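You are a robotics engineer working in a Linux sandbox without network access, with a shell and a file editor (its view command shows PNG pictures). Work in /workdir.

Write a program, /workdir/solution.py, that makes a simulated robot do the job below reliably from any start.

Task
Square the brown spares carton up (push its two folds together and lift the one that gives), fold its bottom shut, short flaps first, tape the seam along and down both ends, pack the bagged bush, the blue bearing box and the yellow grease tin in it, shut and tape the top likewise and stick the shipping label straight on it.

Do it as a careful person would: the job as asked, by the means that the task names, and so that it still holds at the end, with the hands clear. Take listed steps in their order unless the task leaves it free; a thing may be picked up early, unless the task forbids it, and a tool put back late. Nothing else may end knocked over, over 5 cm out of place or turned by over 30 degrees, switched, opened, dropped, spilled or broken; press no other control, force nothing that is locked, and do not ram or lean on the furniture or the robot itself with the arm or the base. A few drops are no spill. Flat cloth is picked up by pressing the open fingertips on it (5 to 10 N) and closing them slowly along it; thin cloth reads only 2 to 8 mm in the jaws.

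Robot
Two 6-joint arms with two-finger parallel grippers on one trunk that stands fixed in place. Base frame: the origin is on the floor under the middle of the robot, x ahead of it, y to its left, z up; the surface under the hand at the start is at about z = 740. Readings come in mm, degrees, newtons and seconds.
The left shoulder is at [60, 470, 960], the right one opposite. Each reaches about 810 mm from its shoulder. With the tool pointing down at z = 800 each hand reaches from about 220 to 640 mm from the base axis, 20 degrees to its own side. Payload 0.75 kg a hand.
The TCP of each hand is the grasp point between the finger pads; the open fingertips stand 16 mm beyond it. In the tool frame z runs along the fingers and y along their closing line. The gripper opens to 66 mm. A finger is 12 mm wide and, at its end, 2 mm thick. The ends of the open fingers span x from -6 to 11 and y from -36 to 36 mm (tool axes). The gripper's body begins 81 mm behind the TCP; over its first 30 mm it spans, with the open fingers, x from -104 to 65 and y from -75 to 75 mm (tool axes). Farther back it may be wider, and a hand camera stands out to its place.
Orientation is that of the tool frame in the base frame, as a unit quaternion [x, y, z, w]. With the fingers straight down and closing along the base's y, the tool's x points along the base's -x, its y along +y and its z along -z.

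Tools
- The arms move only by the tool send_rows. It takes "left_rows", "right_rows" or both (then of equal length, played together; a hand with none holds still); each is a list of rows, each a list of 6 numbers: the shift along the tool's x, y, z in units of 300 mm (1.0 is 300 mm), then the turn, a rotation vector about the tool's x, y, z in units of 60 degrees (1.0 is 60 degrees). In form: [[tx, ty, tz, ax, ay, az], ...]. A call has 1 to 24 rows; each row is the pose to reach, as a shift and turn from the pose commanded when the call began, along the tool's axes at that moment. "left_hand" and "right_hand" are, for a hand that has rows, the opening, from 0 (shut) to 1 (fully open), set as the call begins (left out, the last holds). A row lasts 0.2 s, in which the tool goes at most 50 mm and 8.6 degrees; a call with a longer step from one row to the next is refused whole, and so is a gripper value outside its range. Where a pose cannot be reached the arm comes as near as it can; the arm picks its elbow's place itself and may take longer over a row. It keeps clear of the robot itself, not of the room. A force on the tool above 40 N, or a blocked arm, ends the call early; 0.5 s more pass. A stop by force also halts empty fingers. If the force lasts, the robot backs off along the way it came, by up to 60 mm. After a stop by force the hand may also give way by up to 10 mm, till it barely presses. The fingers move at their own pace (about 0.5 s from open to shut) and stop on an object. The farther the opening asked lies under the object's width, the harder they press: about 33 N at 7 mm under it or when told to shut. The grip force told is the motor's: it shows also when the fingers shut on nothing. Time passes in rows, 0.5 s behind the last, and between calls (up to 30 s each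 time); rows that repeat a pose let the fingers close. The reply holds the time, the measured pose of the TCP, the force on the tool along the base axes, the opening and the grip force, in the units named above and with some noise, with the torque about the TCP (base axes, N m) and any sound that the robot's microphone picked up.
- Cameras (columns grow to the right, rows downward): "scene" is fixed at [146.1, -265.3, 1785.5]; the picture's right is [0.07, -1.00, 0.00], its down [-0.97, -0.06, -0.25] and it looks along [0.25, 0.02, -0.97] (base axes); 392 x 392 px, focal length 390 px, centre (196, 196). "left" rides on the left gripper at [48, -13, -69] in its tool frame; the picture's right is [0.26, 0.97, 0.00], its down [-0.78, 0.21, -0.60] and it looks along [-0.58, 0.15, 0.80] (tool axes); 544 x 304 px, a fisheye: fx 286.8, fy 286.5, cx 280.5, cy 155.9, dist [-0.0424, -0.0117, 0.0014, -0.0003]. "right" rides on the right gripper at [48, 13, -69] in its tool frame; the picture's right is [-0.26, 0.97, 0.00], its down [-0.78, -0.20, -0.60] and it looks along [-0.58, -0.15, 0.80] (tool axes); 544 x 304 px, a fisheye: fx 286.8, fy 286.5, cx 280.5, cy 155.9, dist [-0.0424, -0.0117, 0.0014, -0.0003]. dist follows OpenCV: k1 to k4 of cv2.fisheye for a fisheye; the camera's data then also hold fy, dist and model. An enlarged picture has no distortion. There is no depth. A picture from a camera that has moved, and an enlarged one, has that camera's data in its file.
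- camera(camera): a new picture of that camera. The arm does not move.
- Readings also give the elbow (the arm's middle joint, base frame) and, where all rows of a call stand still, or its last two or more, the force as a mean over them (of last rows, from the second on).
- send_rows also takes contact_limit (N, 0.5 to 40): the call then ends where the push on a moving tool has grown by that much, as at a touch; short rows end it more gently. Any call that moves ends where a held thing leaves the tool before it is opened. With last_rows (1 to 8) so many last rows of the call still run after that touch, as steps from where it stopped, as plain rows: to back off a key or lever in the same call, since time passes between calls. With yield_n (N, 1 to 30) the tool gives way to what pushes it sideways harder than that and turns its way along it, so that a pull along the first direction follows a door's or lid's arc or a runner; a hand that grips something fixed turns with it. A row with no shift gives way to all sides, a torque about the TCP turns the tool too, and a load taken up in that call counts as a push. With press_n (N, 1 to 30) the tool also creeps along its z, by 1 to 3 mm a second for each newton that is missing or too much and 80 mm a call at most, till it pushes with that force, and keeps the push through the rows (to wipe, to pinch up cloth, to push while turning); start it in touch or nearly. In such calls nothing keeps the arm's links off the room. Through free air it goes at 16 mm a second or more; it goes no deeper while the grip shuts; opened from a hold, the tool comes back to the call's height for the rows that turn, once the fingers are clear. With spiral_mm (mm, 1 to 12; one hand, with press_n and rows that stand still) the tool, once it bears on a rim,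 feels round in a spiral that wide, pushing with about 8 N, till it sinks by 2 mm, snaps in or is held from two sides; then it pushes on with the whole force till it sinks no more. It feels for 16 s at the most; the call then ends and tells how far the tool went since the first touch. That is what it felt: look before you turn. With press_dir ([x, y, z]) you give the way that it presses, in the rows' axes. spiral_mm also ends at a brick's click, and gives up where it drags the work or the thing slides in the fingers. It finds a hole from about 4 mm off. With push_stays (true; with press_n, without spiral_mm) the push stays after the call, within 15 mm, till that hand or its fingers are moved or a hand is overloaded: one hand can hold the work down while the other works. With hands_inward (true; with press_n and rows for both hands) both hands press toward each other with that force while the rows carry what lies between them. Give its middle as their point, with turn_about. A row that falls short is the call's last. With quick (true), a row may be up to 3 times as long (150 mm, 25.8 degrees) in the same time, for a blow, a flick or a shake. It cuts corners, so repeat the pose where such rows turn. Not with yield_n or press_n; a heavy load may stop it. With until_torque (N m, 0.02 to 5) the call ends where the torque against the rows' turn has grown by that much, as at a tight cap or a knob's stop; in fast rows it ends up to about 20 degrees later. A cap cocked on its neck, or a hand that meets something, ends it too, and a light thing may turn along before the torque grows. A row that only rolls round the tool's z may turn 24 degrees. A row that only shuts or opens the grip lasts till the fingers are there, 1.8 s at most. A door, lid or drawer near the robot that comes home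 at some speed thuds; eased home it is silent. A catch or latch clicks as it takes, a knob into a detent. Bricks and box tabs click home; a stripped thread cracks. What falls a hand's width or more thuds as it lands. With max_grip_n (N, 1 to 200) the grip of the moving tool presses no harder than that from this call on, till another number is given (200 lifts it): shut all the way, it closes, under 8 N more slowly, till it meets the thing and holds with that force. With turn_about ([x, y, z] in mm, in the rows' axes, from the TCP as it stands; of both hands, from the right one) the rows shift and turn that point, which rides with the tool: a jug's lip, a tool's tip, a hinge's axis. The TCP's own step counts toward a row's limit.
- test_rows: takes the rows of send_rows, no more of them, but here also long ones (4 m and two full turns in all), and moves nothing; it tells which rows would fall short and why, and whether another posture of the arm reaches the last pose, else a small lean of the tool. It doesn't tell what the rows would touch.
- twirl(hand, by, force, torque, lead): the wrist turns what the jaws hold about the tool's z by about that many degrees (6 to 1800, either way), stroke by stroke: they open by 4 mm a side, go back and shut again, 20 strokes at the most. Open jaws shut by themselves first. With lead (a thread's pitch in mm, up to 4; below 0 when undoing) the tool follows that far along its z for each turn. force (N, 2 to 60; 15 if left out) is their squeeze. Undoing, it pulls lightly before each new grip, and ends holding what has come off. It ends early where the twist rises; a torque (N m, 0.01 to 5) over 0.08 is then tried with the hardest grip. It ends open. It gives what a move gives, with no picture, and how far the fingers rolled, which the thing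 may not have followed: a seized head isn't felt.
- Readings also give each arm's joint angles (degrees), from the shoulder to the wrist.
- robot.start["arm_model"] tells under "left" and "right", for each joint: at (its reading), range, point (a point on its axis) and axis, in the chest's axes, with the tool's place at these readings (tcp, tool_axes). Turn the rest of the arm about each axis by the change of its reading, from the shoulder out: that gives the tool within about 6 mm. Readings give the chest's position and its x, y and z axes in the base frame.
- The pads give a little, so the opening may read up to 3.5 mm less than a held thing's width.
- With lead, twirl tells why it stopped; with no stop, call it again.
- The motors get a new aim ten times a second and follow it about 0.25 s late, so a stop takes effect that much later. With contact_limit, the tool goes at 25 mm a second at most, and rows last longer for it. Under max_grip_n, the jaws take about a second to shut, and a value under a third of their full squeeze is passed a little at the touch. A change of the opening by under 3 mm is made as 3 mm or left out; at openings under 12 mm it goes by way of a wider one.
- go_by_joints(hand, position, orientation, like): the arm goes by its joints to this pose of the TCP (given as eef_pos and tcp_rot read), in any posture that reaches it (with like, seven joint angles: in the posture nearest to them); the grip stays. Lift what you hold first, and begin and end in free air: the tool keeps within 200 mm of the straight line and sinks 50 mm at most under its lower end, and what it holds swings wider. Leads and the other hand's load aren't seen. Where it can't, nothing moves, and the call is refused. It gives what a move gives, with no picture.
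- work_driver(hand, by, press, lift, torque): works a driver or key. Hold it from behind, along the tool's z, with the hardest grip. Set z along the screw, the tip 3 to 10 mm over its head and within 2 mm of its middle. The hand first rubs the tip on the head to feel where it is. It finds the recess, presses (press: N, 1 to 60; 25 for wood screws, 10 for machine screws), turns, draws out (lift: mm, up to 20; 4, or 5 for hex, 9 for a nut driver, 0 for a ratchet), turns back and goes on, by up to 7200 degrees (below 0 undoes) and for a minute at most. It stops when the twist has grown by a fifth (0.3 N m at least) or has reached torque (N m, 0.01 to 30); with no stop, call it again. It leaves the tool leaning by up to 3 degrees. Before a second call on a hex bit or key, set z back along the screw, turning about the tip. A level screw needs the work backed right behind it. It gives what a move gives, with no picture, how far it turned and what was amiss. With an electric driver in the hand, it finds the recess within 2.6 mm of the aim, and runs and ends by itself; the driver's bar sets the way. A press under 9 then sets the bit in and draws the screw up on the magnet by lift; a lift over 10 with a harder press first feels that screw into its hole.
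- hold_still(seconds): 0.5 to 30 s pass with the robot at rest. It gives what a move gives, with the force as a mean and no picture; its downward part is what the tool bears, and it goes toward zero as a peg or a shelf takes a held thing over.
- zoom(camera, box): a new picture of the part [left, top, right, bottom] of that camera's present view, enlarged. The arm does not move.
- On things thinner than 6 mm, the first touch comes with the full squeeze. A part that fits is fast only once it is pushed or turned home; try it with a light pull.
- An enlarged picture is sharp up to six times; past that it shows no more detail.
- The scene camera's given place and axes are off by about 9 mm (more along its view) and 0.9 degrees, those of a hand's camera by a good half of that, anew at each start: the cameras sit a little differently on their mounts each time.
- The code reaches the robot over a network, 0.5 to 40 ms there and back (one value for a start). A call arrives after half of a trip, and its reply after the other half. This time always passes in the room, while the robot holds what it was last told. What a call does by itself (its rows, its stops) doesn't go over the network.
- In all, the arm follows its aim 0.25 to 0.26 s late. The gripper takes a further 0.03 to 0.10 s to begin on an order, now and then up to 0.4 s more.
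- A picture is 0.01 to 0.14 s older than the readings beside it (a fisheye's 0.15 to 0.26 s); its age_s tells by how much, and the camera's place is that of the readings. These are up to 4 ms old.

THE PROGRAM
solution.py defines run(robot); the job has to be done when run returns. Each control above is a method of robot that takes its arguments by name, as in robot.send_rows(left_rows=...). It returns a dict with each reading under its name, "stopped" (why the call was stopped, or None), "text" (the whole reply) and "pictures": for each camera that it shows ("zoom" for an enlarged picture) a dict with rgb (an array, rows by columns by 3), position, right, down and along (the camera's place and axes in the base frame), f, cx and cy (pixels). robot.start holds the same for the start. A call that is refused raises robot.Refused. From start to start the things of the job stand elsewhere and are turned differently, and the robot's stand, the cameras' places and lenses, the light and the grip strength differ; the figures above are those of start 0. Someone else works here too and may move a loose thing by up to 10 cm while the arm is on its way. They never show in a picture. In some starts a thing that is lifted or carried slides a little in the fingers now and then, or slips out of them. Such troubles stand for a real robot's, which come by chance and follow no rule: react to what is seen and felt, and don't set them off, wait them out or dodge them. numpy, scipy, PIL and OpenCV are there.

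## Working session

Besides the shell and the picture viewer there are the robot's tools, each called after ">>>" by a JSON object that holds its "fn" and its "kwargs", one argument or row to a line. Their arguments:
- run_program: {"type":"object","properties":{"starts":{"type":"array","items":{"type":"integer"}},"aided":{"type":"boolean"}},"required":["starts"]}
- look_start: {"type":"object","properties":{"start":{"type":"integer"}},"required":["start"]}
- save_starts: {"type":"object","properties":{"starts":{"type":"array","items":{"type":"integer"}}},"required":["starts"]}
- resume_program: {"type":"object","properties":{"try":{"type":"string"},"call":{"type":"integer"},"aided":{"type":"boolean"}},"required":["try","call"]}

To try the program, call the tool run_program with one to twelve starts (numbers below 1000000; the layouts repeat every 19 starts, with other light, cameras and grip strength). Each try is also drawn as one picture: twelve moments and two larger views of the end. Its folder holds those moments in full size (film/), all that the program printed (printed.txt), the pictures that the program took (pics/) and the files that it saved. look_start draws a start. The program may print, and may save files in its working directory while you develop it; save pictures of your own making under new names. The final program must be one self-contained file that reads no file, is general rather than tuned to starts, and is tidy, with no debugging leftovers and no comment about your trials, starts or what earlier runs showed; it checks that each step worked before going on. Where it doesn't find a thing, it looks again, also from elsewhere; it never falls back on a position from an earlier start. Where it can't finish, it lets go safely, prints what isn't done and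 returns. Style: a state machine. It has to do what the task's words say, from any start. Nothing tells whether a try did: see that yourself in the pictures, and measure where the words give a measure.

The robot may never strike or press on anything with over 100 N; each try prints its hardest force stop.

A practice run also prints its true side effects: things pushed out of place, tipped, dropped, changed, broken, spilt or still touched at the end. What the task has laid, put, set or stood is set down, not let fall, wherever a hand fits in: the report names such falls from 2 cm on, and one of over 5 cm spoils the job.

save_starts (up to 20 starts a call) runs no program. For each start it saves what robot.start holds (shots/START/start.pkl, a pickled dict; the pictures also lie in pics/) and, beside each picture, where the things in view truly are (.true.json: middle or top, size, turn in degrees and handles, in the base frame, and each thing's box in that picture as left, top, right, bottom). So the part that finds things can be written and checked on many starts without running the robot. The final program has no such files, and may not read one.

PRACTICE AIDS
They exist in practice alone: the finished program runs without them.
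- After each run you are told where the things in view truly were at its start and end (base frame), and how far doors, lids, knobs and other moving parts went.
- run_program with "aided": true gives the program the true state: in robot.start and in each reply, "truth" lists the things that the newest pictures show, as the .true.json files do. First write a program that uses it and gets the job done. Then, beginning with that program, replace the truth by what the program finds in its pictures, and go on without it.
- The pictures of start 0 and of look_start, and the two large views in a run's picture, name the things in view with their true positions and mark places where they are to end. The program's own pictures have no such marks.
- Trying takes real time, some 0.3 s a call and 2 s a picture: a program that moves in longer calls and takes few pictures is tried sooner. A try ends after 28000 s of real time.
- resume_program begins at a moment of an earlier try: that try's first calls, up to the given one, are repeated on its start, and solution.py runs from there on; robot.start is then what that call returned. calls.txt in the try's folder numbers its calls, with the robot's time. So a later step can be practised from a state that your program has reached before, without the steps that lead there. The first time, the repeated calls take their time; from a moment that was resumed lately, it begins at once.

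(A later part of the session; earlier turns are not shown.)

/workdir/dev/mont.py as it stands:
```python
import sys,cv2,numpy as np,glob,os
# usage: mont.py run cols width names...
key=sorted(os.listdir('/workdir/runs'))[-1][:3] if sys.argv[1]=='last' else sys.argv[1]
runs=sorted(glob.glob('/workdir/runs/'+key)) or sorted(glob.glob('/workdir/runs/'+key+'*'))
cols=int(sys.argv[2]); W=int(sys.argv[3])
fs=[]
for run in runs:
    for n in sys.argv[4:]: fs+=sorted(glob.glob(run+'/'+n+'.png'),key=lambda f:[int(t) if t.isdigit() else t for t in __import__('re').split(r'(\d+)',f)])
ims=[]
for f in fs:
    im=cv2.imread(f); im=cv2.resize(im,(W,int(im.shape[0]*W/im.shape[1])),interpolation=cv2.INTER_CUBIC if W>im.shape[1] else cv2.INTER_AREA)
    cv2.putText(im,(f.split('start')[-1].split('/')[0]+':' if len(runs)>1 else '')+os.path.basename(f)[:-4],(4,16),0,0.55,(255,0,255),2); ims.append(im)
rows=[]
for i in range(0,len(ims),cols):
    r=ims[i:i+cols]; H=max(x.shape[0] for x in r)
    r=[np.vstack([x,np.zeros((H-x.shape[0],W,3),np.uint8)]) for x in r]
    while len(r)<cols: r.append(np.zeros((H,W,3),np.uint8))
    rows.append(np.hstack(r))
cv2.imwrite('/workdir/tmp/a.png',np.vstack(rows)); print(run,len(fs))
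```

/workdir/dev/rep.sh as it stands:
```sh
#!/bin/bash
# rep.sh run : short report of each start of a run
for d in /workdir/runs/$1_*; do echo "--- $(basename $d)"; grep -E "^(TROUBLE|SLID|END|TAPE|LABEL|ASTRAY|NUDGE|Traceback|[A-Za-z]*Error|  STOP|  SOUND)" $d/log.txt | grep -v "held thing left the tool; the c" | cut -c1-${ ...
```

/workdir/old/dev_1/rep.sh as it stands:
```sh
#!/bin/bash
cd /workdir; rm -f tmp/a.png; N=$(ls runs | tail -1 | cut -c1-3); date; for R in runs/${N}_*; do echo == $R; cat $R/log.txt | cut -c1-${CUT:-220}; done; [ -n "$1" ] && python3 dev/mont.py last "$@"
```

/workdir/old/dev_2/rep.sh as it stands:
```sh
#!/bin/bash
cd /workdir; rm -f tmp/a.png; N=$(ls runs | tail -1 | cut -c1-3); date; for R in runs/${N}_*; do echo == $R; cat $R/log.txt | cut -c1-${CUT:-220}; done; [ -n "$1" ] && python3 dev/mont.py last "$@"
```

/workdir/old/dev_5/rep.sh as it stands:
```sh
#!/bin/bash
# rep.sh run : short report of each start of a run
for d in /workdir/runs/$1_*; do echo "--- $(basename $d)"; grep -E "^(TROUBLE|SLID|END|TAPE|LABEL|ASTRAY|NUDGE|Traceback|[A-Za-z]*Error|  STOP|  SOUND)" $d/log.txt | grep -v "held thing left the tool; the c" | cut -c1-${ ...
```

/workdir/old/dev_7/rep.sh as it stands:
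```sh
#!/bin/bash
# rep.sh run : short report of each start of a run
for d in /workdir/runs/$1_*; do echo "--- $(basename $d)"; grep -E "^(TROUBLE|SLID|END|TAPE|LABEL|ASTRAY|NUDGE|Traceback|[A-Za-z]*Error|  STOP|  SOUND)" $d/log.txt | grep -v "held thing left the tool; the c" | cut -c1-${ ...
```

```bash
cd /workdir && dev/rep.sh 091 170
```

```text
--- 091_start130
TAPE [ 89.8 100.  100. ]
ASTRAY [0.  1.2 0.  0.  0.  1.4] -180
TAPE [ 91.5 100.  100. ]
LABEL plan 186 -1 -24 49 41
LABEL [40.8  1.9  0.   0.   0.  94.1]
END t 1040 calls 615 [] {}
--- 091_start135
NUDGE [ 385.5 -623.3] -8 [0. 0. 1.] -> [ 420. -620.] 10
TROUBLE make_room the jaws missed the blue bearing box | expect:117 < grasp_item:1908 < carry:2164 < set_aside:2179 < make_room:2271
TROUBLE tape the right hand cannot reach [ 194.   69. 1028.] | expect:117 < move:281 < go:1788 < run:1848 < tape:2364
TAPE [100.   0. 100.]
SLID
TROUBLE tape the right hand cannot reach [ 196.   72. 1029.] | expect:117 < move:281 < go:1788 < run:1848 < tape:2364
ASTRAY [ 7.  10.1  0.   0.   0.   5.4] 0
TAPE [100.   0. 100.]
TROUBLE tape the right hand cannot reach [ 229.   54. 1056.] | expect:117 < move:281 < go:1788 < run:1848 < tape:2364
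TAPE [100.   0. 100.]
ASTRAY [ 4.2  9.7  0.   0.   0.  -3.8] 0
SLID
SLID
SLID
TAPE [100. 100. 100.]
NUDGE [ 440.7 -603.4] 4 [0. 0. 1.] -> [ 385.8 -623.3] -8
LABEL plan 99 1 0 37 -41
LABEL [-37.5  -0.5   0.    0.    0.   90.9]
END t 1592 calls 933 ['shut and tape its bottom'] {'make_room': 1, 'tape': 3}
--- 091_start26
TAPE [100. 100. 100.]
TROUBLE pack the jaws missed the blue bearing box | expect:117 < grasp_item:1908 < carry:2164 < pack:2428
ASTRAY [  17.2 -133.4    0.     0.     0.     1.3] 0
TAPE [100.   0. 100.]
TROUBLE tape the roller does not meet the carton's end | expect:117 < on_wall:1815 < run:1849 < tape:2364
TAPE [100.   0. 100.]
TAPE [100.   0. 100.]
LABEL plan 78 1 0 25 -41
LABEL [-42.5  -4.    0.    0.    0.   90. ]
END t 1402 calls 832 ['shut and tape its top'] {'pack': 1, 'tape': 1}
--- 091_start29
TAPE [100. 100. 100.]
ASTRAY [-4.6  0.   0.   0.   0.  -3.6] 0
ASTRAY [ 6.1 -3.   0.   0.   0.  -8. ] 0
NUDGE [ 558.5 -354.9] -133 [ 0.4 -0.9  0. ] -> [ 532.7 -649.7] 9
TROUBLE place_gun the right arm finds no clear way to do it | expect:117 < choose:679 < tip_gun:1740 < move_gun:2211 < place_gun:2380
NUDGE [ 558.  -354.8] -133 [ 0.4 -0.9  0. ] -> [ 532.7 -649.7] 9
TROUBLE place_gun the right arm finds no clear way to do it | expect:117 < choose:679 < tip_gun:1740 < move_gun:2211 < place_gun:2380
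NUDGE [ 558.4 -354.8] -133 [ 0.4 -0.9  0. ] -> [ 532.7 -649.7] 9
TROUBLE place_gun the right arm finds no clear way to do it | expect:117 < choose:679 < tip_gun:1740 < move_gun:2211 < place_gun:2380
NUDGE [ 558.4 -354.6] -133 [ 0.4 -0.9  0. ] -> [ 532.7 -649.7] 9
TROUBLE place_gun the right arm finds no clear way to do it | expect:117 < choose:679 < tip_gun:1740 < move_gun:2211 < place_gun:2380
NUDGE [ 558.3 -354.3] -133 [ 0.4 -0.9  0. ] -> [ 532.7 -649.7] 9
TROUBLE place_gun the right arm finds no clear way to do it | expect:117 < choose:679 < tip_gun:1740 < move_gun:2211 < place_gun:2380
NUDGE [ 558.4 -354.4] -133 [ 0.4 -0.9  0. ] -> [ 540. -560.] 10
TROUBLE ready_gun the right arm finds no clear way to do it | expect:117 < choose:679 < tip_gun:1740 < move_gun:2211 < set_gun_handy:2227 < ready_gun:2326
NUDGE [ 557.8 -354.4] -133 [ 0.4 -0.9  0. ] -> [ 540. -560.] 10
TROUBLE place_gun the right arm finds no clear way to do it | expect:117 < choose:679 < tip_gun:1740 < move_gun:2211 < place_gun:2380
NUDGE [ 558.4 -354.4] -133 [ 0.4 -0.9  0. ] -> [ 540. -560.] 10
TROUBLE ready_gun the right arm finds no clear way to do it | expect:117 < choose:679 < tip_gun:1740 < move_gun:2211 < set_gun_handy:2227 < ready_gun:2326
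NUDGE [ 558.3 -354.3] -133 [ 0.4 -0.9  0. ] -> [ 540. -560.] 10
TROUBLE place_gun the right arm finds no clear way to do it | expect:117 < choose:679 < tip_gun:1740 < move_gun:2211 < place_gun:2380
NUDGE [ 558.5 -354.4] -133 [ 0.4 -0.9  0. ] -> [ 540. -560.] 10
TROUBLE ready_gun the right arm finds no clear way to do it | expect:117 < choose:679 < tip_gun:1740 < move_gun:2211 < set_gun_handy:2227 < ready_gun:2326
NUDGE [ 558.4 -354.3] -133 [ 0.4 -0.9  0. ] -> [ 540. -560.] 10
TROUBLE place_gun the right arm finds no clear way to do it | expect:117 < choose:679 < tip_gun:1740 < move_gun:2211 < place_gun:2380
NUDGE [ 558.3 -354.5] -133 [ 0.4 -0.9  0. ] -> [ 540. -560.] 10
TROUBLE ready_gun the right arm finds no clear way to do it | expect:117 < choose:679 < tip_gun:1740 < move_gun:2211 < set_gun_handy:2227 < ready_gun:2326
NUDGE [ 558.7 -354.6] -133 [ 0.4 -0.9  0. ] -> [ 540. -560.] 10
TROUBLE place_gun the right arm finds no clear way to do it | expect:117 < choose:679 < tip_gun:1740 < move_gun:2211 < place_gun:2380
NUDGE [ 558.3 -354.3] -133 [ 0.4 -0.9  0. ] -> [ 540. -560.] 10
TROUBLE ready_gun the right arm finds no clear way to do it | expect:117 < choose:679 < tip_gun:1740 < move_gun:2211 < set_gun_handy:2227 < ready_gun:2326
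END t 1254 calls 740 ['shut and tape its top', 'stick the label on'] {'pack': 1, 'take_gun': 1, 'place_gun': 9, 'ready_gun': 5}
--- 091_start30
TAPE [100. 100. 100.]
TROUBLE pack the jaws missed the yellow grease tin | expect:117 < grasp_item:1908 < carry:2164 < set_aside:2179 < pack:2430
TAPE [100. 100. 100.]
LABEL plan 130 1 -36 37 41
LABEL [40.1 -9.5  0.   0.   0.  92.7]
END t 920 calls 559 [] {'pack': 1}
--- 091_start31
NUDGE [ 359.7 -607.3] 31 [0. 0. 1.] -> [ 420. -680.] 10
  STOP #128 stopped in row 3 (left hand): the force on the tool passed its limit at 40 N (the readings are from after the stop); the commanded pose is now the measured on
TROUBLE square stopped in row 3 (left hand): the force on the tool passed its limit at 40 N (the readings are from after the stop); the commanded pose is now the measured
TROUBLE square the left arm finds no clear way to do it | expect:117 < choose:679 < square_carton:1293 < square:2291
TROUBLE square the left arm finds no clear way to do it | expect:117 < choose:679 < square_carton:1293 < square:2291
TROUBLE square the left arm finds no clear way to do it | expect:117 < choose:679 < square_carton:1293 < square:2291
TROUBLE square the left arm finds no clear way to do it | expect:117 < choose:679 < square_carton:1293 < square:2291
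END t 193 calls 136 ['square the carton', 'shut and tape its bottom', 'pack the bagged bush', 'pack the blue bearing box', 'pack the yellow grease tin', 'shut and tape it
--- 091_start34
NUDGE [ 386.1 -446.5] 10 [0. 0. 1.] -> [ 440. -560.] 10
  STOP #88 stopped in row 1 (right hand): the force on the tool passed its limit at 44 N (the readings are from after the stop); the commanded pose is now the measured on
TROUBLE make_room stopped in row 1 (right hand): the force on the tool passed its limit at 44 N (the readings are from after the stop); the commanded pose is now the meas
NUDGE [ 388.7 -446.8] 10 [0. 0. 1.] -> [ 440. -560.] 10
  STOP #99 stopped in row 1 (right hand): the force on the tool passed its limit at 40 N (the readings are from after the stop); the commanded pose is now the measured on
TROUBLE place_gun stopped in row 1 (right hand): the force on the tool passed its limit at 40 N (the readings are from after the stop); the commanded pose is now the meas
NUDGE [ 391.7 -446.5] 11 [0. 0. 1.] -> [ 440. -560.] 10
TROUBLE place_gun the jaws missed the tape gun's handle | expect:117 < close_on_handle:1676 < grasp_gun:1680 < shift_gun:1721 < move_gun:2213 < place_gun:2380
NUDGE [ 392.1 -446.7] 13 [0. 0. 1.] -> [ 440. -560.] 10
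  STOP #123 stopped in row 1 (right hand): the force on the tool passed its limit at 40 N (the readings are from after the stop); the commanded pose is now the measured o
TROUBLE place_gun stopped in row 1 (right hand): the force on the tool passed its limit at 40 N (the readings are from after the stop); the commanded pose is now the meas
NUDGE [ 396.4 -445.6] 12 [0. 0. 1.] -> [ 440. -560.] 10
TROUBLE place_gun the jaws missed the tape gun's handle | expect:117 < close_on_handle:1676 < grasp_gun:1680 < shift_gun:1721 < move_gun:2213 < place_gun:2380
NUDGE [ 398.9 -448.9] 13 [0. 0. 1.] -> [ 440. -560.] 10
  STOP #146 stopped in row 1 (right hand): the force on the tool passed its limit at 41 N (the readings are from after the stop); the commanded pose is now the measured o
TROUBLE place_gun stopped in row 1 (right hand): the force on the tool passed its limit at 41 N (the readings are from after the stop); the commanded pose is now the meas
NUDGE [ 403.2 -448. ] 12 [0. 0. 1.] -> [ 440. -560.] 10
SLID
SLID
SLID
SLID
SLID
SLID
SLID
SLID
SLID
SLID
SLID
SLID
SLID
SLID
SLID
SLID
SLID
SLID
SLID
SLID
END t 1558 calls 795 ['shut and tape its bottom', 'pack the bagged bush', 'pack the blue bearing box', 'pack the yellow grease tin', 'shut and tape its top', 'stick the l
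--- 091_start37
NUDGE [ 436.3 -475.8] 5 [0. 0. 1.] -> [ 420. -580.] 10
NUDGE [ 342.3 -586.3] 87 [0. 0. 1.] -> [ 424.7 -585.2] 9
ASTRAY [8.2 5.6 0.  0.  0.  8.3] 0
TAPE [100. 100. 100.]
TROUBLE place_gun the tape gun is not to be seen | seek:2065 < locate_gun:2104 < place_gun:2377
TROUBLE place_gun the tape gun is not to be seen | seek:2065 < locate_gun:2104 < place_gun:2377
TROUBLE place_gun the tape gun is not to be seen | seek:2065 < locate_gun:2104 < place_gun:2377
TROUBLE place_gun the tape gun is not to be seen | seek:2065 < locate_gun:2104 < place_gun:2377
TROUBLE place_gun the tape gun is not to be seen | seek:2065 < locate_gun:2104 < place_gun:2377
ASTRAY [ 2.6 -1.2  0.   0.   0.  -2.4] 0
TROUBLE ready_gun the tape gun is not to be seen | seek:2065 < locate_gun:2104 < ready_gun:2323
TROUBLE ready_gun the tape gun is not to be seen | seek:2065 < locate_gun:2104 < ready_gun:2323
TROUBLE ready_gun the tape gun is not to be seen | seek:2065 < locate_gun:2104 < ready_gun:2323
TROUBLE ready_gun the tape gun is not to be seen | seek:2065 < locate_gun:2104 < ready_gun:2323
TROUBLE ready_gun the tape gun is not to be seen | seek:2065 < locate_gun:2104 < ready_gun:2323
END t 1491 calls 874 ['shut and tape its top', 'stick the label on'] {'take_gun': 2, 'pack': 1, 'place_gun': 5, 'ready_gun': 5}
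```

```bash
cd /workdir && grep -vE "rest |^CHOSE|CARRY|^   gun -" runs/091_start34/log.txt | cut -c1-170 | sed -n 1,40p; grep -E "in hand|INHAND| at r|GUN" runs/091_start34/log.txt | sed -n 14,30p | cut -c1-170; cat dev/p5_cal.py
```

```text
== survey #0 t 0
== calibrate #10 t 9
   cost 26 [321.2 -45.6  -0.3]
CAL [(7, 2), (7, 2)] [ 0.1  0.1 -0.4  1.4 -1.7  0.4 -1.6  2.3 -1.7  2.2  3.2  1.1] [-0.2 -0.2  0.1  1.9 -0.3 -4.1  0.5 -1.4  0.6 -7.  -6.4  0.2]
== survey #56 t 62
   GUN [ 384. -451.] 10 err [-0.9 -1.4 -0.4]
   ITEM bagged [316. 336.] err [ 5.1 -0.8] 0 z [740.0, 780.0] tilt 0
   ITEM blue b [379. 261.] err [ 6.2 -0.8] 1 z [740.0, 762.0] tilt 0
   ITEM yellow [342. 142.] err [ 4.6 -1. ] 0 z [740.0, 770.0] tilt 0
== make_room #77 t 76
STANCE plan [ 355. -185.] 29 36
PLAN [321.5 -45.6  -0.3] -> [321.5 -45.6  -0.3] 40 room, cost (9, 131)
   GUN [ 386. -447.] 10 err [ 1.9  2.7 -0.3]
   gun 67 (340, -580, 960) 70 [-36.  -4. 139.  53.  31.  93.]
NUDGE [ 386.1 -446.5] 10 [0. 0. 1.] -> [ 440. -560.] 10
#87 at r p [ 318 -485  762] e [-1.9  0.3  3.5] F [-8  1 36] w 45.4 q [ -3  15 141  -1  25 -10]
  STOP #88 stopped in row 1 (right hand): the force on the tool passed its limit at 44 N (the readings are from after the stop); the commanded pose is now the measured on
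TROUBLE make_room stopped in row 1 (right hand): the force on the tool passed its limit at 44 N (the readings are from after the stop); the commanded pose is now the meas
== place_gun #90 t 102
   GUN [ 389. -447.] 10 err [ 1.7  1.9 -0.6]
NUDGE [ 388.7 -446.8] 10 [0. 0. 1.] -> [ 440. -560.] 10
#98 at r p [ 319 -487  762] e [-3.9 -0.9  4. ] F [-7  0 31] w 45.1 q [ -4  15 140  -1  25 -11]
  STOP #99 stopped in row 1 (right hand): the force on the tool passed its limit at 40 N (the readings are from after the stop); the commanded pose is now the measured on
TROUBLE place_gun stopped in row 1 (right hand): the force on the tool passed its limit at 40 N (the readings are from after the stop); the commanded pose is now the meas
== place_gun #101 t 116
   GUN [ 392. -446.] 11 err [ 1.9  3.1 -0.2]
NUDGE [ 391.7 -446.5] 11 [0. 0. 1.] -> [ 440. -560.] 10
#109 at r p [ 325 -487  762] e [-1.1 -0.4  3.8] F [-7 -1 28] w 45.1 q [ -3  16 139  -2  26 -11]
TROUBLE place_gun the jaws missed the tape gun's handle | expect:117 < close_on_handle:1676 < grasp_gun:1680 < shift_gun:1721 < move_gun:2213 < place_gun:2380
== place_gun #114 t 139
   GUN [ 392. -447.] 13 err [1.9 2.7 0.1]
NUDGE [ 392.1 -446.7] 13 [0. 0. 1.] -> [ 440. -560.] 10
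#122 at r p [ 325 -489  762] e [-3.   0.5  3.8] F [-6 -1 24] w 45.1 q [ -4  16 139  -2  26 -13]
  STOP #123 stopped in row 1 (right hand): the force on the tool passed its limit at 40 N (the readings are from after the stop); the commanded pose is now the measured o
TROUBLE place_gun stopped in row 1 (right hand): the force on the tool passed its limit at 40 N (the readings are from after the stop); the commanded pose is now the meas
== place_gun #125 t 153
   GUN [ 396. -446.] 12 err [ 2.2  2.6 -0.7]
NUDGE [ 396.4 -445.6] 12 [0. 0. 1.] -> [ 440. -560.] 10
#133 at r p [ 330 -490  762] e [-1.8 -2.2  4. ] F [-10   0  38] w 45.4 q [ -3  16 138  -3  26 -11]
TROUBLE place_gun the jaws missed the tape gun's handle | expect:117 < close_on_handle:1676 < grasp_gun:1680 < shift_gun:1721 < move_gun:2213 < place_gun:2380
   GUN [ 403. -448.] 12 err [ 1.8  3.  -0. ]
#157 at r p [ 336 -489  762] e [-2.5  0.5  3.6] F [-10   0  35] w 45.6 q [ -4  17 137  -1  27 -13]
   GUN [ 448. -559.] 9 err [ 5.9  3.4 -0.8]
   GUN [ 448. -559.] 9 err [ 5.8  3.6 -0.7]
   GUN [ 448. -559.] 9
#293 at r p [ 382 -601  760] e [ 1.1 -3.8  2.3] F [-5  1 11] w 45.4 q [-35  24 141 114  27  28]
   GUN [ 454. -559.] 9
#320 at r p [ 387 -598  760] e [ 0.3 -2.3  2.2] F [-5  1 11] w 45.1 q [-34  24 140 114  26  30]
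   GUN [ 460. -556.] 8
#347 at r p [ 395 -598  761] e [ 1.9 -5.2  2.9] F [-4 -1  5] w 44.8 q [-32  24 139 115  25  30]
   GUN [ 467. -554.] 8
#374 at r p [ 403 -592  761] e [ 3.9 -1.1  2.7] F [-4  1  8] w 45.1 q [-30  24 139 117  24  30]
   GUN [ 475. -551.] 8
#399 at r p [ 410 -590  760] e [ 2.7 -2.4  2.2] F [-6  1 14] w 45.1 q [-30  25 138 117  24  31]
   GUN [ 480. -550.] 8
#424 at r p [ 414 -589  760] e [ 1.5 -1.4  2. ] F [-6  1 11] w 45.1 q [-29  25 137 118  23  31]
   GUN [ 487. -548.] 8


# ---------------------------------------------------------------- calibration on the flat carton

FLAT = 2.0  # the flat carton's corner angle
FINGER = V([8, 33, 16], [-2, 33, 16], [-13, 33, -24], [18, 50, -24])  # outline of an open finger's end


def flat_carton(view):
    """Where the flat carton lies in a picture from above: x, y and yaw as in lying(); None if it is not seen."""
    points = grid(shift(400, -250, TABLE + 9), 700, 1200, 3)
    card = opened(view.at(points, 'card') > 0.5)
    parts = patches(grown(card, 5))
    if not parts or parts[0].sum() < 3000:
        return None
    middle, size, yaw = rectangle(points[card & parts[0]])
    hidden = (V(2 * (FLAP + HALF_HEIGHT[1]), LENGTH + WIDTH) - size) / 2
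    rays, shape, fits = view.card_outline(), panels(FLAT), []
    for sides in itertools.product(*((1, -1) if h > 8 else (0,) for h in hidden)):
        guess = V(*middle + turn(z=yaw)[:2, :2] @ (hidden * sides + V(0, WIDTH / 2)), yaw)
        change, _, share = robust_fit(lambda v: view.misses(rays, lying(*guess + v, FLAT), shape), (10, 10, 3))
        inner = grid(shift(*(guess + change)[:2], TABLE + 9) @ turn(z=yaw) @ shift(y=-WIDTH / 2), 250, 380, 10)
        fits.append((share - 3 * view.at(inner, 'mat').mean(), guess + change))
    score, place = max(fits, key=lambda fit: fit[0])
    return place if score > 0.4 else None


def camera_by_carton(view, carton):
    """The camera's pose that explains the flat carton's outline, and its covariance; None if none does."""
    rays, quads = view.card_outline(), apply(carton, panels(FLAT))
    change, cover, share = robust_fit(lambda v: outside(rays, apply(inv(view.pose @ small(v)), quads)) * view.f[0],
                                      (25, 25, 25, 4, 4, 4), 30)
    return (view.pose @ small(change), cover) if share > 0.65 and len(rays) > 150 else None


def fingertip_rays(views):
    """Rays to the middle of each open fingertip, from pictures that show them against changing things."""
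    view = views[0]
    level = cv2.GaussianBlur(np.percentile([v.rgb.max(2) for v in views], 75, axis=0).astype(np.float32), (0, 0), 0.6)
    low, high = cv2.erode(level, np.ones((5, 5))), cv2.dilate(level, np.ones((5, 5)))
    rays = view.rays(crossings(level - (low + high) / 2, (high > 1.7 * low) & (high > low + 30), 9000))
    found = []
    for side in (1, -1):
        quad = apply(inv(view.on_tool), FINGER * V(1, side, 1))
        change = np.zeros(3)
        for cone, widest in ((11, 12), (6, 2)):
            near = rays[rays @ unit(quad[:2].mean(0) + change) > cos(cone)]
            step, _, share = robust_fit(lambda v: outside(near, quad[None] + change + v) * view.f[0], (4, 4, 2), widest)
            change = change + step
        if share > 0.6:
            found.append((FINGER[:2].mean(0) * V(1, side, 1), unit(quad[:2].mean(0) + change)))
    return found


def adjust(rig, place, scene, sights, tips):
    """Fit the arms' errors, the cameras' mounts and the carton's place to all that was seen."""
    arm_spread = [1.5, 1, 1, 4, 3, 3, 3, 3, 3, 0.35, 0.35, 0.35, 4, 4, 3]
    spread = V(*arm_spread, *arm_spread, 12, 12, 15, 1, 1, 1, 30, 30, 3)
    whiten = {}
    for hand in HANDS:
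        for i, (view, _, cover) in enumerate(sights[hand]):
            play = slopes(lambda d: local(view.pose, forward(hand, view.joints + d) @ view.on_tool), np.zeros(6))[1]
            whiten[hand, i] = inv(np.linalg.cholesky(cover + 0.04 * play @ play.T + np.diag([1, 1, 1, .01, .01, .01])))
    seat = View(rig.scene_given).pose

    def misses(v):
        x = v * spread
        moved = lying(*place + x[36:], FLAT) @ inv(lying(*place, FLAT))
        out = [v, np.linalg.solve(np.linalg.cholesky(scene[2]),
                                  local(moved @ scene[1], seat @ small(x[30:36]) @ inv(seat) @ scene[0]))]
        for hand, errors in zip(HANDS, x[:30].reshape(2, -1)):
            offset, mount, base = np.split(errors, [6, 12])
            for i, (view, seen, _) in enumerate(sights[hand]):
                lens = remount(view.on_tool, mount)
                expected = shift(*base) @ forward(hand, view.joints + offset) @ lens
                out.append(whiten[hand, i] @ local(moved @ seen, expected))
            out += [(unit(apply(inv(remount(LENS[hand], mount)), point)) - ray) / 0.005 for point, ray in tips[hand]]
        return np.concatenate(out)

    fit = least_squares(misses, np.zeros(len(spread)), loss='soft_l1', f_scale=2, ftol=1e-3)
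    say('   cost', round(fit.cost), place + fit.x[36:] * spread[36:])  # DEV
    x = fit.x * spread
    for hand, errors in zip(HANDS, x[:30].reshape(2, -1)):
        rig.arm[hand].offset, rig.arm[hand].mount, rig.arm[hand].base = np.split(errors, [6, 12])
    rig.scene_mount = x[30:36]


def viewpoints(arm, target, blocks, count=7):
    """Widely different postures in which the hand's camera sees the target."""
    chance, found = np.random.default_rng(0), []
    for _ in range(2000):
        lean, side, roll, distance = chance.uniform([0, 0, -130, 280], [65, 360, 130, 520])
        T = aimed(arm.hand, turn(lean * cos(side), lean * sin(side)) @ turn(z=roll) @ DOWN, target, distance)
        q = arm.solve(T, room=8)
        if q is not None and T[2, :3] @ SIGHT[arm.hand] < -0.5 and q[4] > 15 and T[2, 3] > 910 and 250 < T[0, 3] < 500:
            wrist = links(arm.hand, q)[2][:3, 3]
            if wrist[2] > 1030 and wrist[0] > 200 and gap(hull(arm, q, 66), blocks) > 50:
                found.append((distance, q))
    found = [q for _, q in sorted(found, key=lambda entry: entry[0])[:35]]
    chosen = found[:1]
    while 0 < len(chosen) < min(count, len(found)):
        chosen.append(max(found, key=lambda p: min(norm((p - q) * V(2, 2, 2, 1, 1, 0.5)) for q in chosen)))
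    return sorted(chosen, key=lambda q: q[5])


def calibrate(rig, place, blocks):
    """Learn how the arms and cameras truly sit, from the flat carton that lies at this place."""
    carton = lying(*place, FLAT)
    view = rig.look(carton[:3, 3], 600)
    scene = camera_by_carton(view, carton)
    expect(scene, 'the carton does not look flat')
    sights, tips = {}, {}
    for hand in HANDS:
        views = []
        for q in viewpoints(rig.arm[hand], carton[:3, 3], blocks):
            travel(rig, hand, q, blocks)
            rig.grip({hand: 66}, 1)
            views.append(rig.see(hand))
        travel(rig, hand, parked(rig.arm[hand]), blocks)
        fits = [camera_by_carton(v, carton) for v in views]
        sights[hand] = [(v, *fit) for v, fit in zip(views, fits) if fit]
        expect(len(sights[hand]) >= 5, f'the {hand} camera did not make out the carton')
        tips[hand] = fingertip_rays(views)
    again = outside(rig.look(carton[:3, 3], 600).card_outline(), apply(inv(scene[0]) @ carton, panels(FLAT)))
    expect(np.mean(np.abs(again) < 0.002) > 0.6, 'the carton was moved')
    adjust(rig, place, (view.pose, *scene), sights, tips)
    say('CAL', [(len(sights[h]), len(tips[h])) for h in HANDS], *[np.r_[a.offset, a.base, a.mount[:3]] for a in rig.arm.values()])  # DEV
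```

```bash
cd /workdir && awk '/== take_gun/{c++} c==1||c==2' runs/091_start34/log.txt | grep -vE "rest |^CHOSE|CARRY|^   gun -" | cut -c1-170 | head -30; sed -n 118,175p dev/p6_find.py; grep -h "^CAL" runs/091_*/log.txt; grep -h "^CAL" runs/0[5-7]*/log.txt | sort -u | cut -c1-200 | head -40
```

```text
== take_gun #284 t 438
   STANCE [ 369.2 -185.4] 33.3 share 1.00 400 
   stance err [-1.3 -4.  -0.7]
   TRUTH  carton@[ 296 -230  876] y-56.0 t90 bbf=90 bw=92 fbf=90 lbf=90 lw=88 rbf=90 rw=88
   GUN [ 448. -559.] 9
   gun 71 (340, -580, 960) 70 [-35.  -3. 138.  52.  30.  95.]
#293 at r p [ 382 -601  760] e [ 1.1 -3.8  2.3] F [-5  1 11] w 45.4 q [-35  24 141 114  27  28]
== tape #298 t 468
SLID
#308 down r p [ 382 -599  761] e [ 1.  -1.4  3.3] F [-3  0  0] w 21.9 q [-35  24 141 114  27  28]
== take_gun #310 t 492
   STANCE [ 369.3 -185.5] 33.4 share 1.00 400 
   stance err [-1.2 -4.1 -0.6]
   TRUTH  carton@[ 296 -230  876] y-56.0 t90 bbf=90 bw=92 fbf=90 lbf=90 lw=88 rbf=90 rw=88
   GUN [ 454. -559.] 9
   gun 71 (340, -580, 960) 70 [-34.  -3. 138.  52.  29.  97.]
#320 at r p [ 387 -598  760] e [ 0.3 -2.3  2.2] F [-5  1 11] w 45.1 q [-34  24 140 114  26  30]
== tape #325 t 524
SLID
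#335 down r p [ 388 -596  761] e [1.3 0.4 2.6] F [-2  1  2] w 21.9 q [-34  24 141 115  26  28]
    """The middle of what is red on the table, as the tape gun is; None if nothing is."""
    points = grid(shift(z=GUN_LEVEL + 15) @ ROOM[0], *ROOM[1:], 6)
    parts = [points[part] for part in patches(opened((view.at(points, 'red') > 0.5) & (inside(table, points) > 0), 2)) if part.sum() > 20]
    return np.vstack([part for part in parts if norm(part.mean(0) - parts[0].mean(0)) < 200]).mean(0) if parts else None


def lies_flat(gun):
    return gun[2, 2] > 0.9


def find_gun(view, table):
    """The gun's pose, in the rest that fits its colours and their outlines best; None if none fits."""
    marks = V(*[GUN_HANDLE + x * X for x in range(-56, 57, 16)], *[V(cos(a), sin(a), 0) * 44 for a in range(30, 151, 30)])
    red, roll = view.outline(['red'], ['mat', 'tape', 'yellow'], 200), view.outline(['tape'], ['mat'], 50)

    def misses(pose):
        return np.r_[view.misses(red, pose, GUN_RED[apply(inv(pose), view.pose[:3, 3])[2] > 0]), view.misses(roll, pose, GUN_ROLL)]

    best = 1.35, None
    for rest in GUN_RESTS:
        handle = apply(rest, GUN_HANDLE)
        seat, spots = shift(*-handle[:2]) @ rest, grid(shift(z=TABLE) @ ROOM[0], *ROOM[1:], 6).reshape(-1, 3)
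        spots = spots[(view.at(spots + handle[2] * Z, 'red') > 0.5) & (inside(table, spots) > -120)]
        if len(spots) > 10:
            points = spots[:, None, None] + V(*(apply(turn(z=yaw) @ seat, marks) for yaw in range(0, 360, 5)))
            score = np.dstack([view.at(points[:, :, :8], 'red'), view.at(points[:, :, 8:], 'tape', 'yellow', 'red')]).mean(2)
            spot, yaw = np.unravel_index(score.argmax(), score.shape)
            start = level(*spots[spot], 5 * yaw)
            change, _, share = robust_fit(lambda v: misses(start @ level(*v[:2], 0, v[2]) @ seat) - v[3], (10, 10, 6, 0.7))
            say('      rest %.2f %.2f' % (score.max(), share))  # DEV
            merit = score.max() + share + 0.1 * lies_flat(rest)
            if merit > best[0]:
                best = merit, start @ level(*change[:2], 0, change[2]) @ seat
    return best[1]


def gun_in_hand(view, tool, grip):
    """The hand's pose on the gun, from the hub and the roll that its camera shows; None if they are not near."""
    parts = []
    for rays, shape in ((view.outline(['red'], most=3000), GUN_HUB), (view.outline(['tape', 'card'], ['mat', 'pale'], 3000), GUN_ROLL)):
        parts.append((rays[np.abs(view.misses(rays, tool @ inv(grip), shape)) < 50][:100], shape))
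    if len(parts[0][0]) < 50:
        return None
    change, _, share = robust_fit(lambda v: np.concatenate([view.misses(rays, tool @ small(v) @ inv(grip), shape) for rays, shape in parts]),
                                  (4, 1.5, 3, 1, 8, 1.5), 30)
    return grip @ inv(small(change)) if share > 0.4 else None


def find_label(view, frame, length, width, slack=6):
    """The label, where it lies in the xy plane of the frame; its size may seem off by the slack."""
    for step in (3, 1):
        points = grid(np.eye(4), length, width, step)
        white = ndimage.binary_fill_holes(grown(view.at(apply(frame, points), 'white') > 0.4, 3))
        parts = [part for part in patches(opened(white, 24 // step))
                 if np.abs(np.sort(rectangle(points[part])[1])[::-1] - 2 * step - LABEL).max() < slack + 3 * step]
        if not parts:
            return None
        middle, size, yaw = rectangle(points[parts[0]])
CAL [(7, 2), (7, 2)] [-0.6 -0.5  0.3  2.7 -0.3  0.3  0.1  2.2 -1.   0.9 -0.8  0.8] [-0.7  0.2 -0.4  2.3  1.5 -2.6  0.6 -1.7 -0.4  2.8  1.1 -9.2]
CAL [(7, 2), (7, 2)] [-0.5 -0.  -0.3  1.7 -0.3 -2.9 -0.4 -0.8  0.3  6.  -3.4  1.6] [-0.3 -0.4  0.2  0.5  0.7 -1.5  0.4 -0.3 -2.6 -7.8 -0.7  8.1]
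CAL [(7, 2), (7, 2)] [-2.3 -0.5 -0.   7.8 -1.2  1.3 -0.1  3.5  0.9  4.2  2.2 -3.5] [ 0.1 -0.3  0.4 -0.7 -1.   2.9 -0.7 -1.2 -0.  -2.1 -1.7 -1.8]
CAL [(6, 2), (7, 2)] [-0.1 -0.2  0.2  1.4 -1.9 -0.9 -1.5 -0.9 -0.5 -7.6  6.6  9.5] [ 0.6 -0.   0.  -2.   1.2 -4.7  1.4  1.1 -1.3 -2.5  3.   4.3]
CAL [(7, 2), (7, 2)] [ 0.3  0.1  0.1 -0.8  1.2 -2.4 -0.4  2.1  0.3  1.7 -2.9 -3.9] [-0.7 -0.2  0.3  2.6  1.7  0.3  2.  -0.4  0.3  1.   1.  -4.1]
CAL [(6, 2), (7, 2)] [-0.8 -0.1 -0.3  4.  -0.6 -0.7 -0.6  3.6 -1.2 -4.3 -8.2 -4.3] [-2.1 -0.5  0.5  4.8  0.9 -2.2  0.2 -2.6  0.1  1.4 -0.9 -2.9]
CAL [(7, 2), (7, 2)] [ 0.1  0.1 -0.4  1.4 -1.7  0.4 -1.6  2.3 -1.7  2.2  3.2  1.1] [-0.2 -0.2  0.1  1.9 -0.3 -4.1  0.5 -1.4  0.6 -7.  -6.4  0.2]
CAL [(7, 2), (7, 2)] [ 0.   0.3 -0.1 -1.9  0.9 -0.4  0.5 -1.9  0.3  3.4  0.8 -0.6] [ 0.6  0.  -0.1 -1.2 -1.   1.4  0.2  1.9 -1.  -1.5  0.1 -0.7]
CAL [ 273.7 -240.1    1. ] cost 33 [(6, 2), (7, 2)] [-0.5 -0.  -0.   3.6 -1.  -0.4 -1.   3.9  2.7  2.1  1.4 -1.9] [-1.6 -0.7  0.5  5.   1.  -2.1  0.2 -3.4 -1.6  0.7  3.4  2.9]
CAL [ 352.3 -198.3   -9.3] cost 27 [(7, 2), (7, 2)] [-0.4 -0.7  0.6  1.7 -0.5 -2.6 -0.7  0.7 -1.1  2.1  0.9 -5.8] [ 0.2 -0.4  0.3  0.4  0.7 -1.7  0.8 -0.7 -1.9 -6.2  2.   0.9]
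CAL [ 355.3 -272.3   13.1] cost 24 [(7, 2), (7, 2)] [-0.1 -0.3  0.  -0.   0.7  5.8  0.4  0.5 -0.6 -1.2 -6.3 -2.4] [ 0.6  0.3 -0.7 -0.6  0.1  7.   0.  -0.1 -0.8  6.1  3.  -5.5]
CAL [ 398.7 -237.2   -8.7] cost 24 [(7, 2), (7, 2)] [-0.8 -0.7  0.6  2.7  0.5 -0.7  1.4  2.1 -0.7  5.6 -1.9 -4.3] [ 0.5 -0.1 -0.1 -0.5  0.6 -0.2  0.2 -0.9 -1.5 -4.8  1.5 -2.4]
CAL [ 405.2 -161.1  -20.5] cost 25 [(7, 2), (7, 2)] [ -0.9  -0.4   0.1   2.7   1.2  -1.7   0.7   1.   -1.2 -10.    5.2   3.3] [ 1.1 -0.2  0.4 -2.  -0.6  0.3 -0.  -0.5 -0.5 -1.2 -0.2 -0.5]
CAL [ 468.6 -249.2   -0.7] cost 17 [(7, 2), (7, 2)] [-0.1  0.1 -0.2  1.7 -1.8 -2.1 -1.   0.3 -1.6  3.3  0.6  4. ] [ 0.3  0.  -0.1 -2.1  1.2 -4.   0.7  0.8 -0.8 -0.1  1.3 -1.7]
CAL [(6, 2), (7, 2)] [-0.1 -0.1  0.1  1.5 -1.9 -1.  -1.5 -0.8 -0.7 -7.7  6.6  9.4] [ 0.6  0.   0.  -2.   1.1 -4.7  1.3  0.9 -0.9 -2.3  2.9  4.4]
CAL [(6, 2), (7, 2)] [-0.7  0.   0.   3.9 -1.  -1.  -1.2  4.4  2.8  1.8  1.2 -2. ] [-1.6 -0.9  0.3  5.1  1.3 -1.9  0.2 -3.9 -3.7  0.6  3.4  2.9]
CAL [(6, 2), (7, 2)] [-2.5 -0.9  0.6  7.6 -1.5  1.1  1.2  1.6 -1.  -0.6  3.4  1.1] [ 0.3 -0.1  0.2 -0.8 -0.9  2.5 -0.1 -0.6  0.  -0.7 -1.8 -1.6]
CAL [(7, 2), (6, 2)] [ 1.   0.6 -0.2 -3.  -0.   1.9 -0.2 -3.9  0.2 -6.1  2.4 -1.8] [ 0.6  0.1  0.2 -4.8  0.9  1.5  0.5  7.1 -0.4 -1.6  1.3  0. ]
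CAL [(7, 2), (7, 2)] [ -1.   -0.4   0.1   2.7   1.3  -1.8   0.7   1.   -1.1 -10.    5.1   3.3] [ 1.1 -0.3  0.4 -2.  -0.6  0.3 -0.1 -0.6 -0.7 -1.2 -0.2 -0.4]
CAL [(7, 2), (7, 2)] [ -1.3  -0.5   0.4   3.9  -0.6   0.8   0.3   2.1  -1.3   0.5 -10.5   5.2] [ 0.7 -0.2  0.4 -0.4 -2.3 -2.5 -1.1 -1.4 -0.7 -3.7 -1.5  6.1]
CAL [(7, 2), (7, 2)] [ 0.   0.4 -0.1 -1.9  0.9 -0.3  0.5 -1.8  0.7  3.5  0.7 -0.6] [ 0.6  0.1 -0.2 -1.2 -1.   1.3  0.1  1.8 -1.  -1.4  0.1 -0.7]
CAL [(7, 2), (7, 2)] [ 0.1  0.1 -0.5  1.4 -1.6  0.3 -1.7  2.1 -1.6  2.2  3.2  1.1] [-0.1 -0.3  0.3  1.9 -0.5 -3.9  0.5 -1.1  1.1 -6.9 -6.4  0.2]
CAL [(7, 2), (7, 2)] [ 0.1  0.3 -0.1 -1.8  0.8 -0.6  0.5 -1.   0.2  1.3 -3.9 -4.4] [ 0.7  0.2 -0.2 -1.3 -0.9  1.  -0.3  2.3 -0.7 -7.1 -0.9  0.1]
CAL [(7, 2), (7, 2)] [ 0.3  0.1  0.1 -0.8  1.2 -2.4 -0.5  2.2  0.8  1.7 -3.  -3.9] [-0.6 -0.2  0.3  2.6  1.7  0.3  1.8 -0.3  0.4  0.9  1.  -4.1]
CAL [(7, 2), (7, 2)] [ 0.4  0.1  0.1 -0.8  1.1 -1.8  0.5  1.5  0.4 -1.  -1.   1.5] [-0.5 -0.2  0.5  2.5  1.6  0.6  1.8 -1.5  0.3 -5.2  0.2  4.1]
CAL [(7, 2), (7, 2)] [ 0.4 -0.1 -0.3  1.2 -1.7  0.6 -0.7  1.9 -1.7  0.8  0.2 -4.5] [-0.2 -0.3 -0.2  2.  -0.1 -3.7 -0.2 -2.1 -0.7  0.3  1.4 -0.7]
CAL [(7, 2), (7, 2)] [ 1.1  0.1  0.2 -4.2 -1.4  0.8 -0.4 -1.3 -2.4  1.8  1.1 -9.5] [-1.1 -0.1  0.1  3.2 -1.2  3.5  0.5  1.1  0.5  6.  -2.9 -3.7]
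CAL [(7, 2), (7, 2)] [ 1.3  0.4 -0.  -4.4 -1.4  0.8 -0.1 -2.8 -2.3 -1.4  1.7  5. ] [-1.3 -0.1  0.1  3.3 -1.2  3.5  0.5  2.  -0.2  0.3  7.4  0.7]
CAL [(7, 2), (7, 2)] [ 1.3  0.5 -1.2 -4.1  1.6  2.4  0.7 -2.2 -0.8  9.   1.5 -7.1] [ 1.   0.   0.2 -2.8 -0.8  3.5 -0.9  3.1  0.3 -1.2  2.4  1. ]
CAL [(7, 2), (7, 2)] [ 1.6  0.3 -0.7 -4.4  1.3  3.   0.5 -1.  -0.  -5.9 -4.4  1.6] [ 1.5  0.1  0.1 -2.7 -0.8  3.   1.   1.9  0.  -1.7  3.6  0. ]
CAL [(7, 2), (7, 2)] [-0.  -0.2 -0.1 -0.1  0.7  5.9  0.3  0.3 -0.8 -1.1 -6.3 -2.4] [ 0.5  0.4 -0.7 -0.6  0.1  6.8  0.1 -0.2 -1.3  6.9  3.4 -6.1]
CAL [(7, 2), (7, 2)] [-0.1  0.1 -0.2  1.7 -1.8 -2.1 -1.   0.4 -1.7  3.4  0.6  4. ] [ 0.3  0.  -0.1 -2.   1.2 -3.9  0.7  0.6 -1.  -0.   1.3 -1.8]
CAL [(7, 2), (7, 2)] [-0.1  0.2 -0.2 -0.2  2.3  1.9  0.5 -1.3  1.   0.4  4.6  0.1] [ 0.6  0.1 -0.  -1.3  0.5  1.1 -0.2  1.9 -0.1 -6.6  1.9 -2.2]
CAL [(7, 2), (7, 2)] [-0.2  0.1 -0.  -0.7  0.2 -0.2 -0.7 -0.6 -2.2  6.   2.3  0. ] [-0.3 -0.1  0.   2.  -1.3 -1.  -1.3  0.5  0.2  0.6 -0.5 -5.5]
CAL [(7, 2), (7, 2)] [-0.2  0.4 -0.2  0.3  2.3  0.8  0.1  1.5  1.8 -0.7  1.3 -1. ] [ 0.2 -0.3  0.3  0.9  0.9 -0.1  0.1 -1.8 -0.5 -1.6 -1.5 -0.6]
CAL [(7, 2), (7, 2)] [-0.3 -0.1  0.   0.3  2.3  0.3  1.6  1.3 -0.8 -3.6  5.   7.3] [ 0.1 -0.2  0.2  0.9  1.  -0.5  0.7  0.2 -0.3  1.9  2.2 -1.3]
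CAL [(7, 2), (7, 2)] [-0.3 -0.2 -0.1  1.5 -0.5 -2.2  0.   0.7  0.2  3.5 -4.1 -6.3] [-0.1 -0.2  0.1  0.4  0.7 -1.4  1.1 -1.   0.   2.3  0.3 -9. ]
CAL [(7, 2), (7, 2)] [-0.4 -0.5  0.5 -0.2  1.8 -2.   0.5 -0.4 -2.1 -0.9  1.5  5.5] [ 0.1 -0.3  0.4  1.1 -1.  -3.5 -0.1  0.3  0.4  0.8  3.9 -3.7]
CAL [(7, 2), (7, 2)] [-0.4 -0.6  0.5  1.8 -0.5 -2.6 -0.6  0.9 -0.9  2.3  0.9 -5.9] [ 0.2 -0.3  0.2  0.4  0.7 -1.7  0.8 -0.9 -1.4 -6.2  2.1  1. ]
CAL [(7, 2), (7, 2)] [-0.5 -0.4  0.1  2.8 -0.2  0.2 -0.4  3.3 -1.   2.9  4.9 -4. ] [-0.7  0.2 -0.4  2.3  1.5 -3.   0.7 -1.9 -1.3  4.8  4.8 -2.4]
CAL [(7, 2), (7, 2)] [-0.7 -0.1 -0.3  2.5  1.3 -2.   1.7  0.2  0.2  6.2 -3.1  2.5] [ 0.9 -0.3  0.4 -2.  -0.6  0.1 -0.5  0.3 -1.  -2.8  2.2  3.2]
CAL [(7, 2), (7, 2)] [-0.8 -0.1 -0.3  3.9 -0.7 -0.5 -0.9  4.  -0.7 -4.2 -8.1 -4.5] [-2.1 -0.5  0.4  4.8  1.  -2.2  0.1 -3.3 -0.6  1.3 -0.9 -2.8]
```

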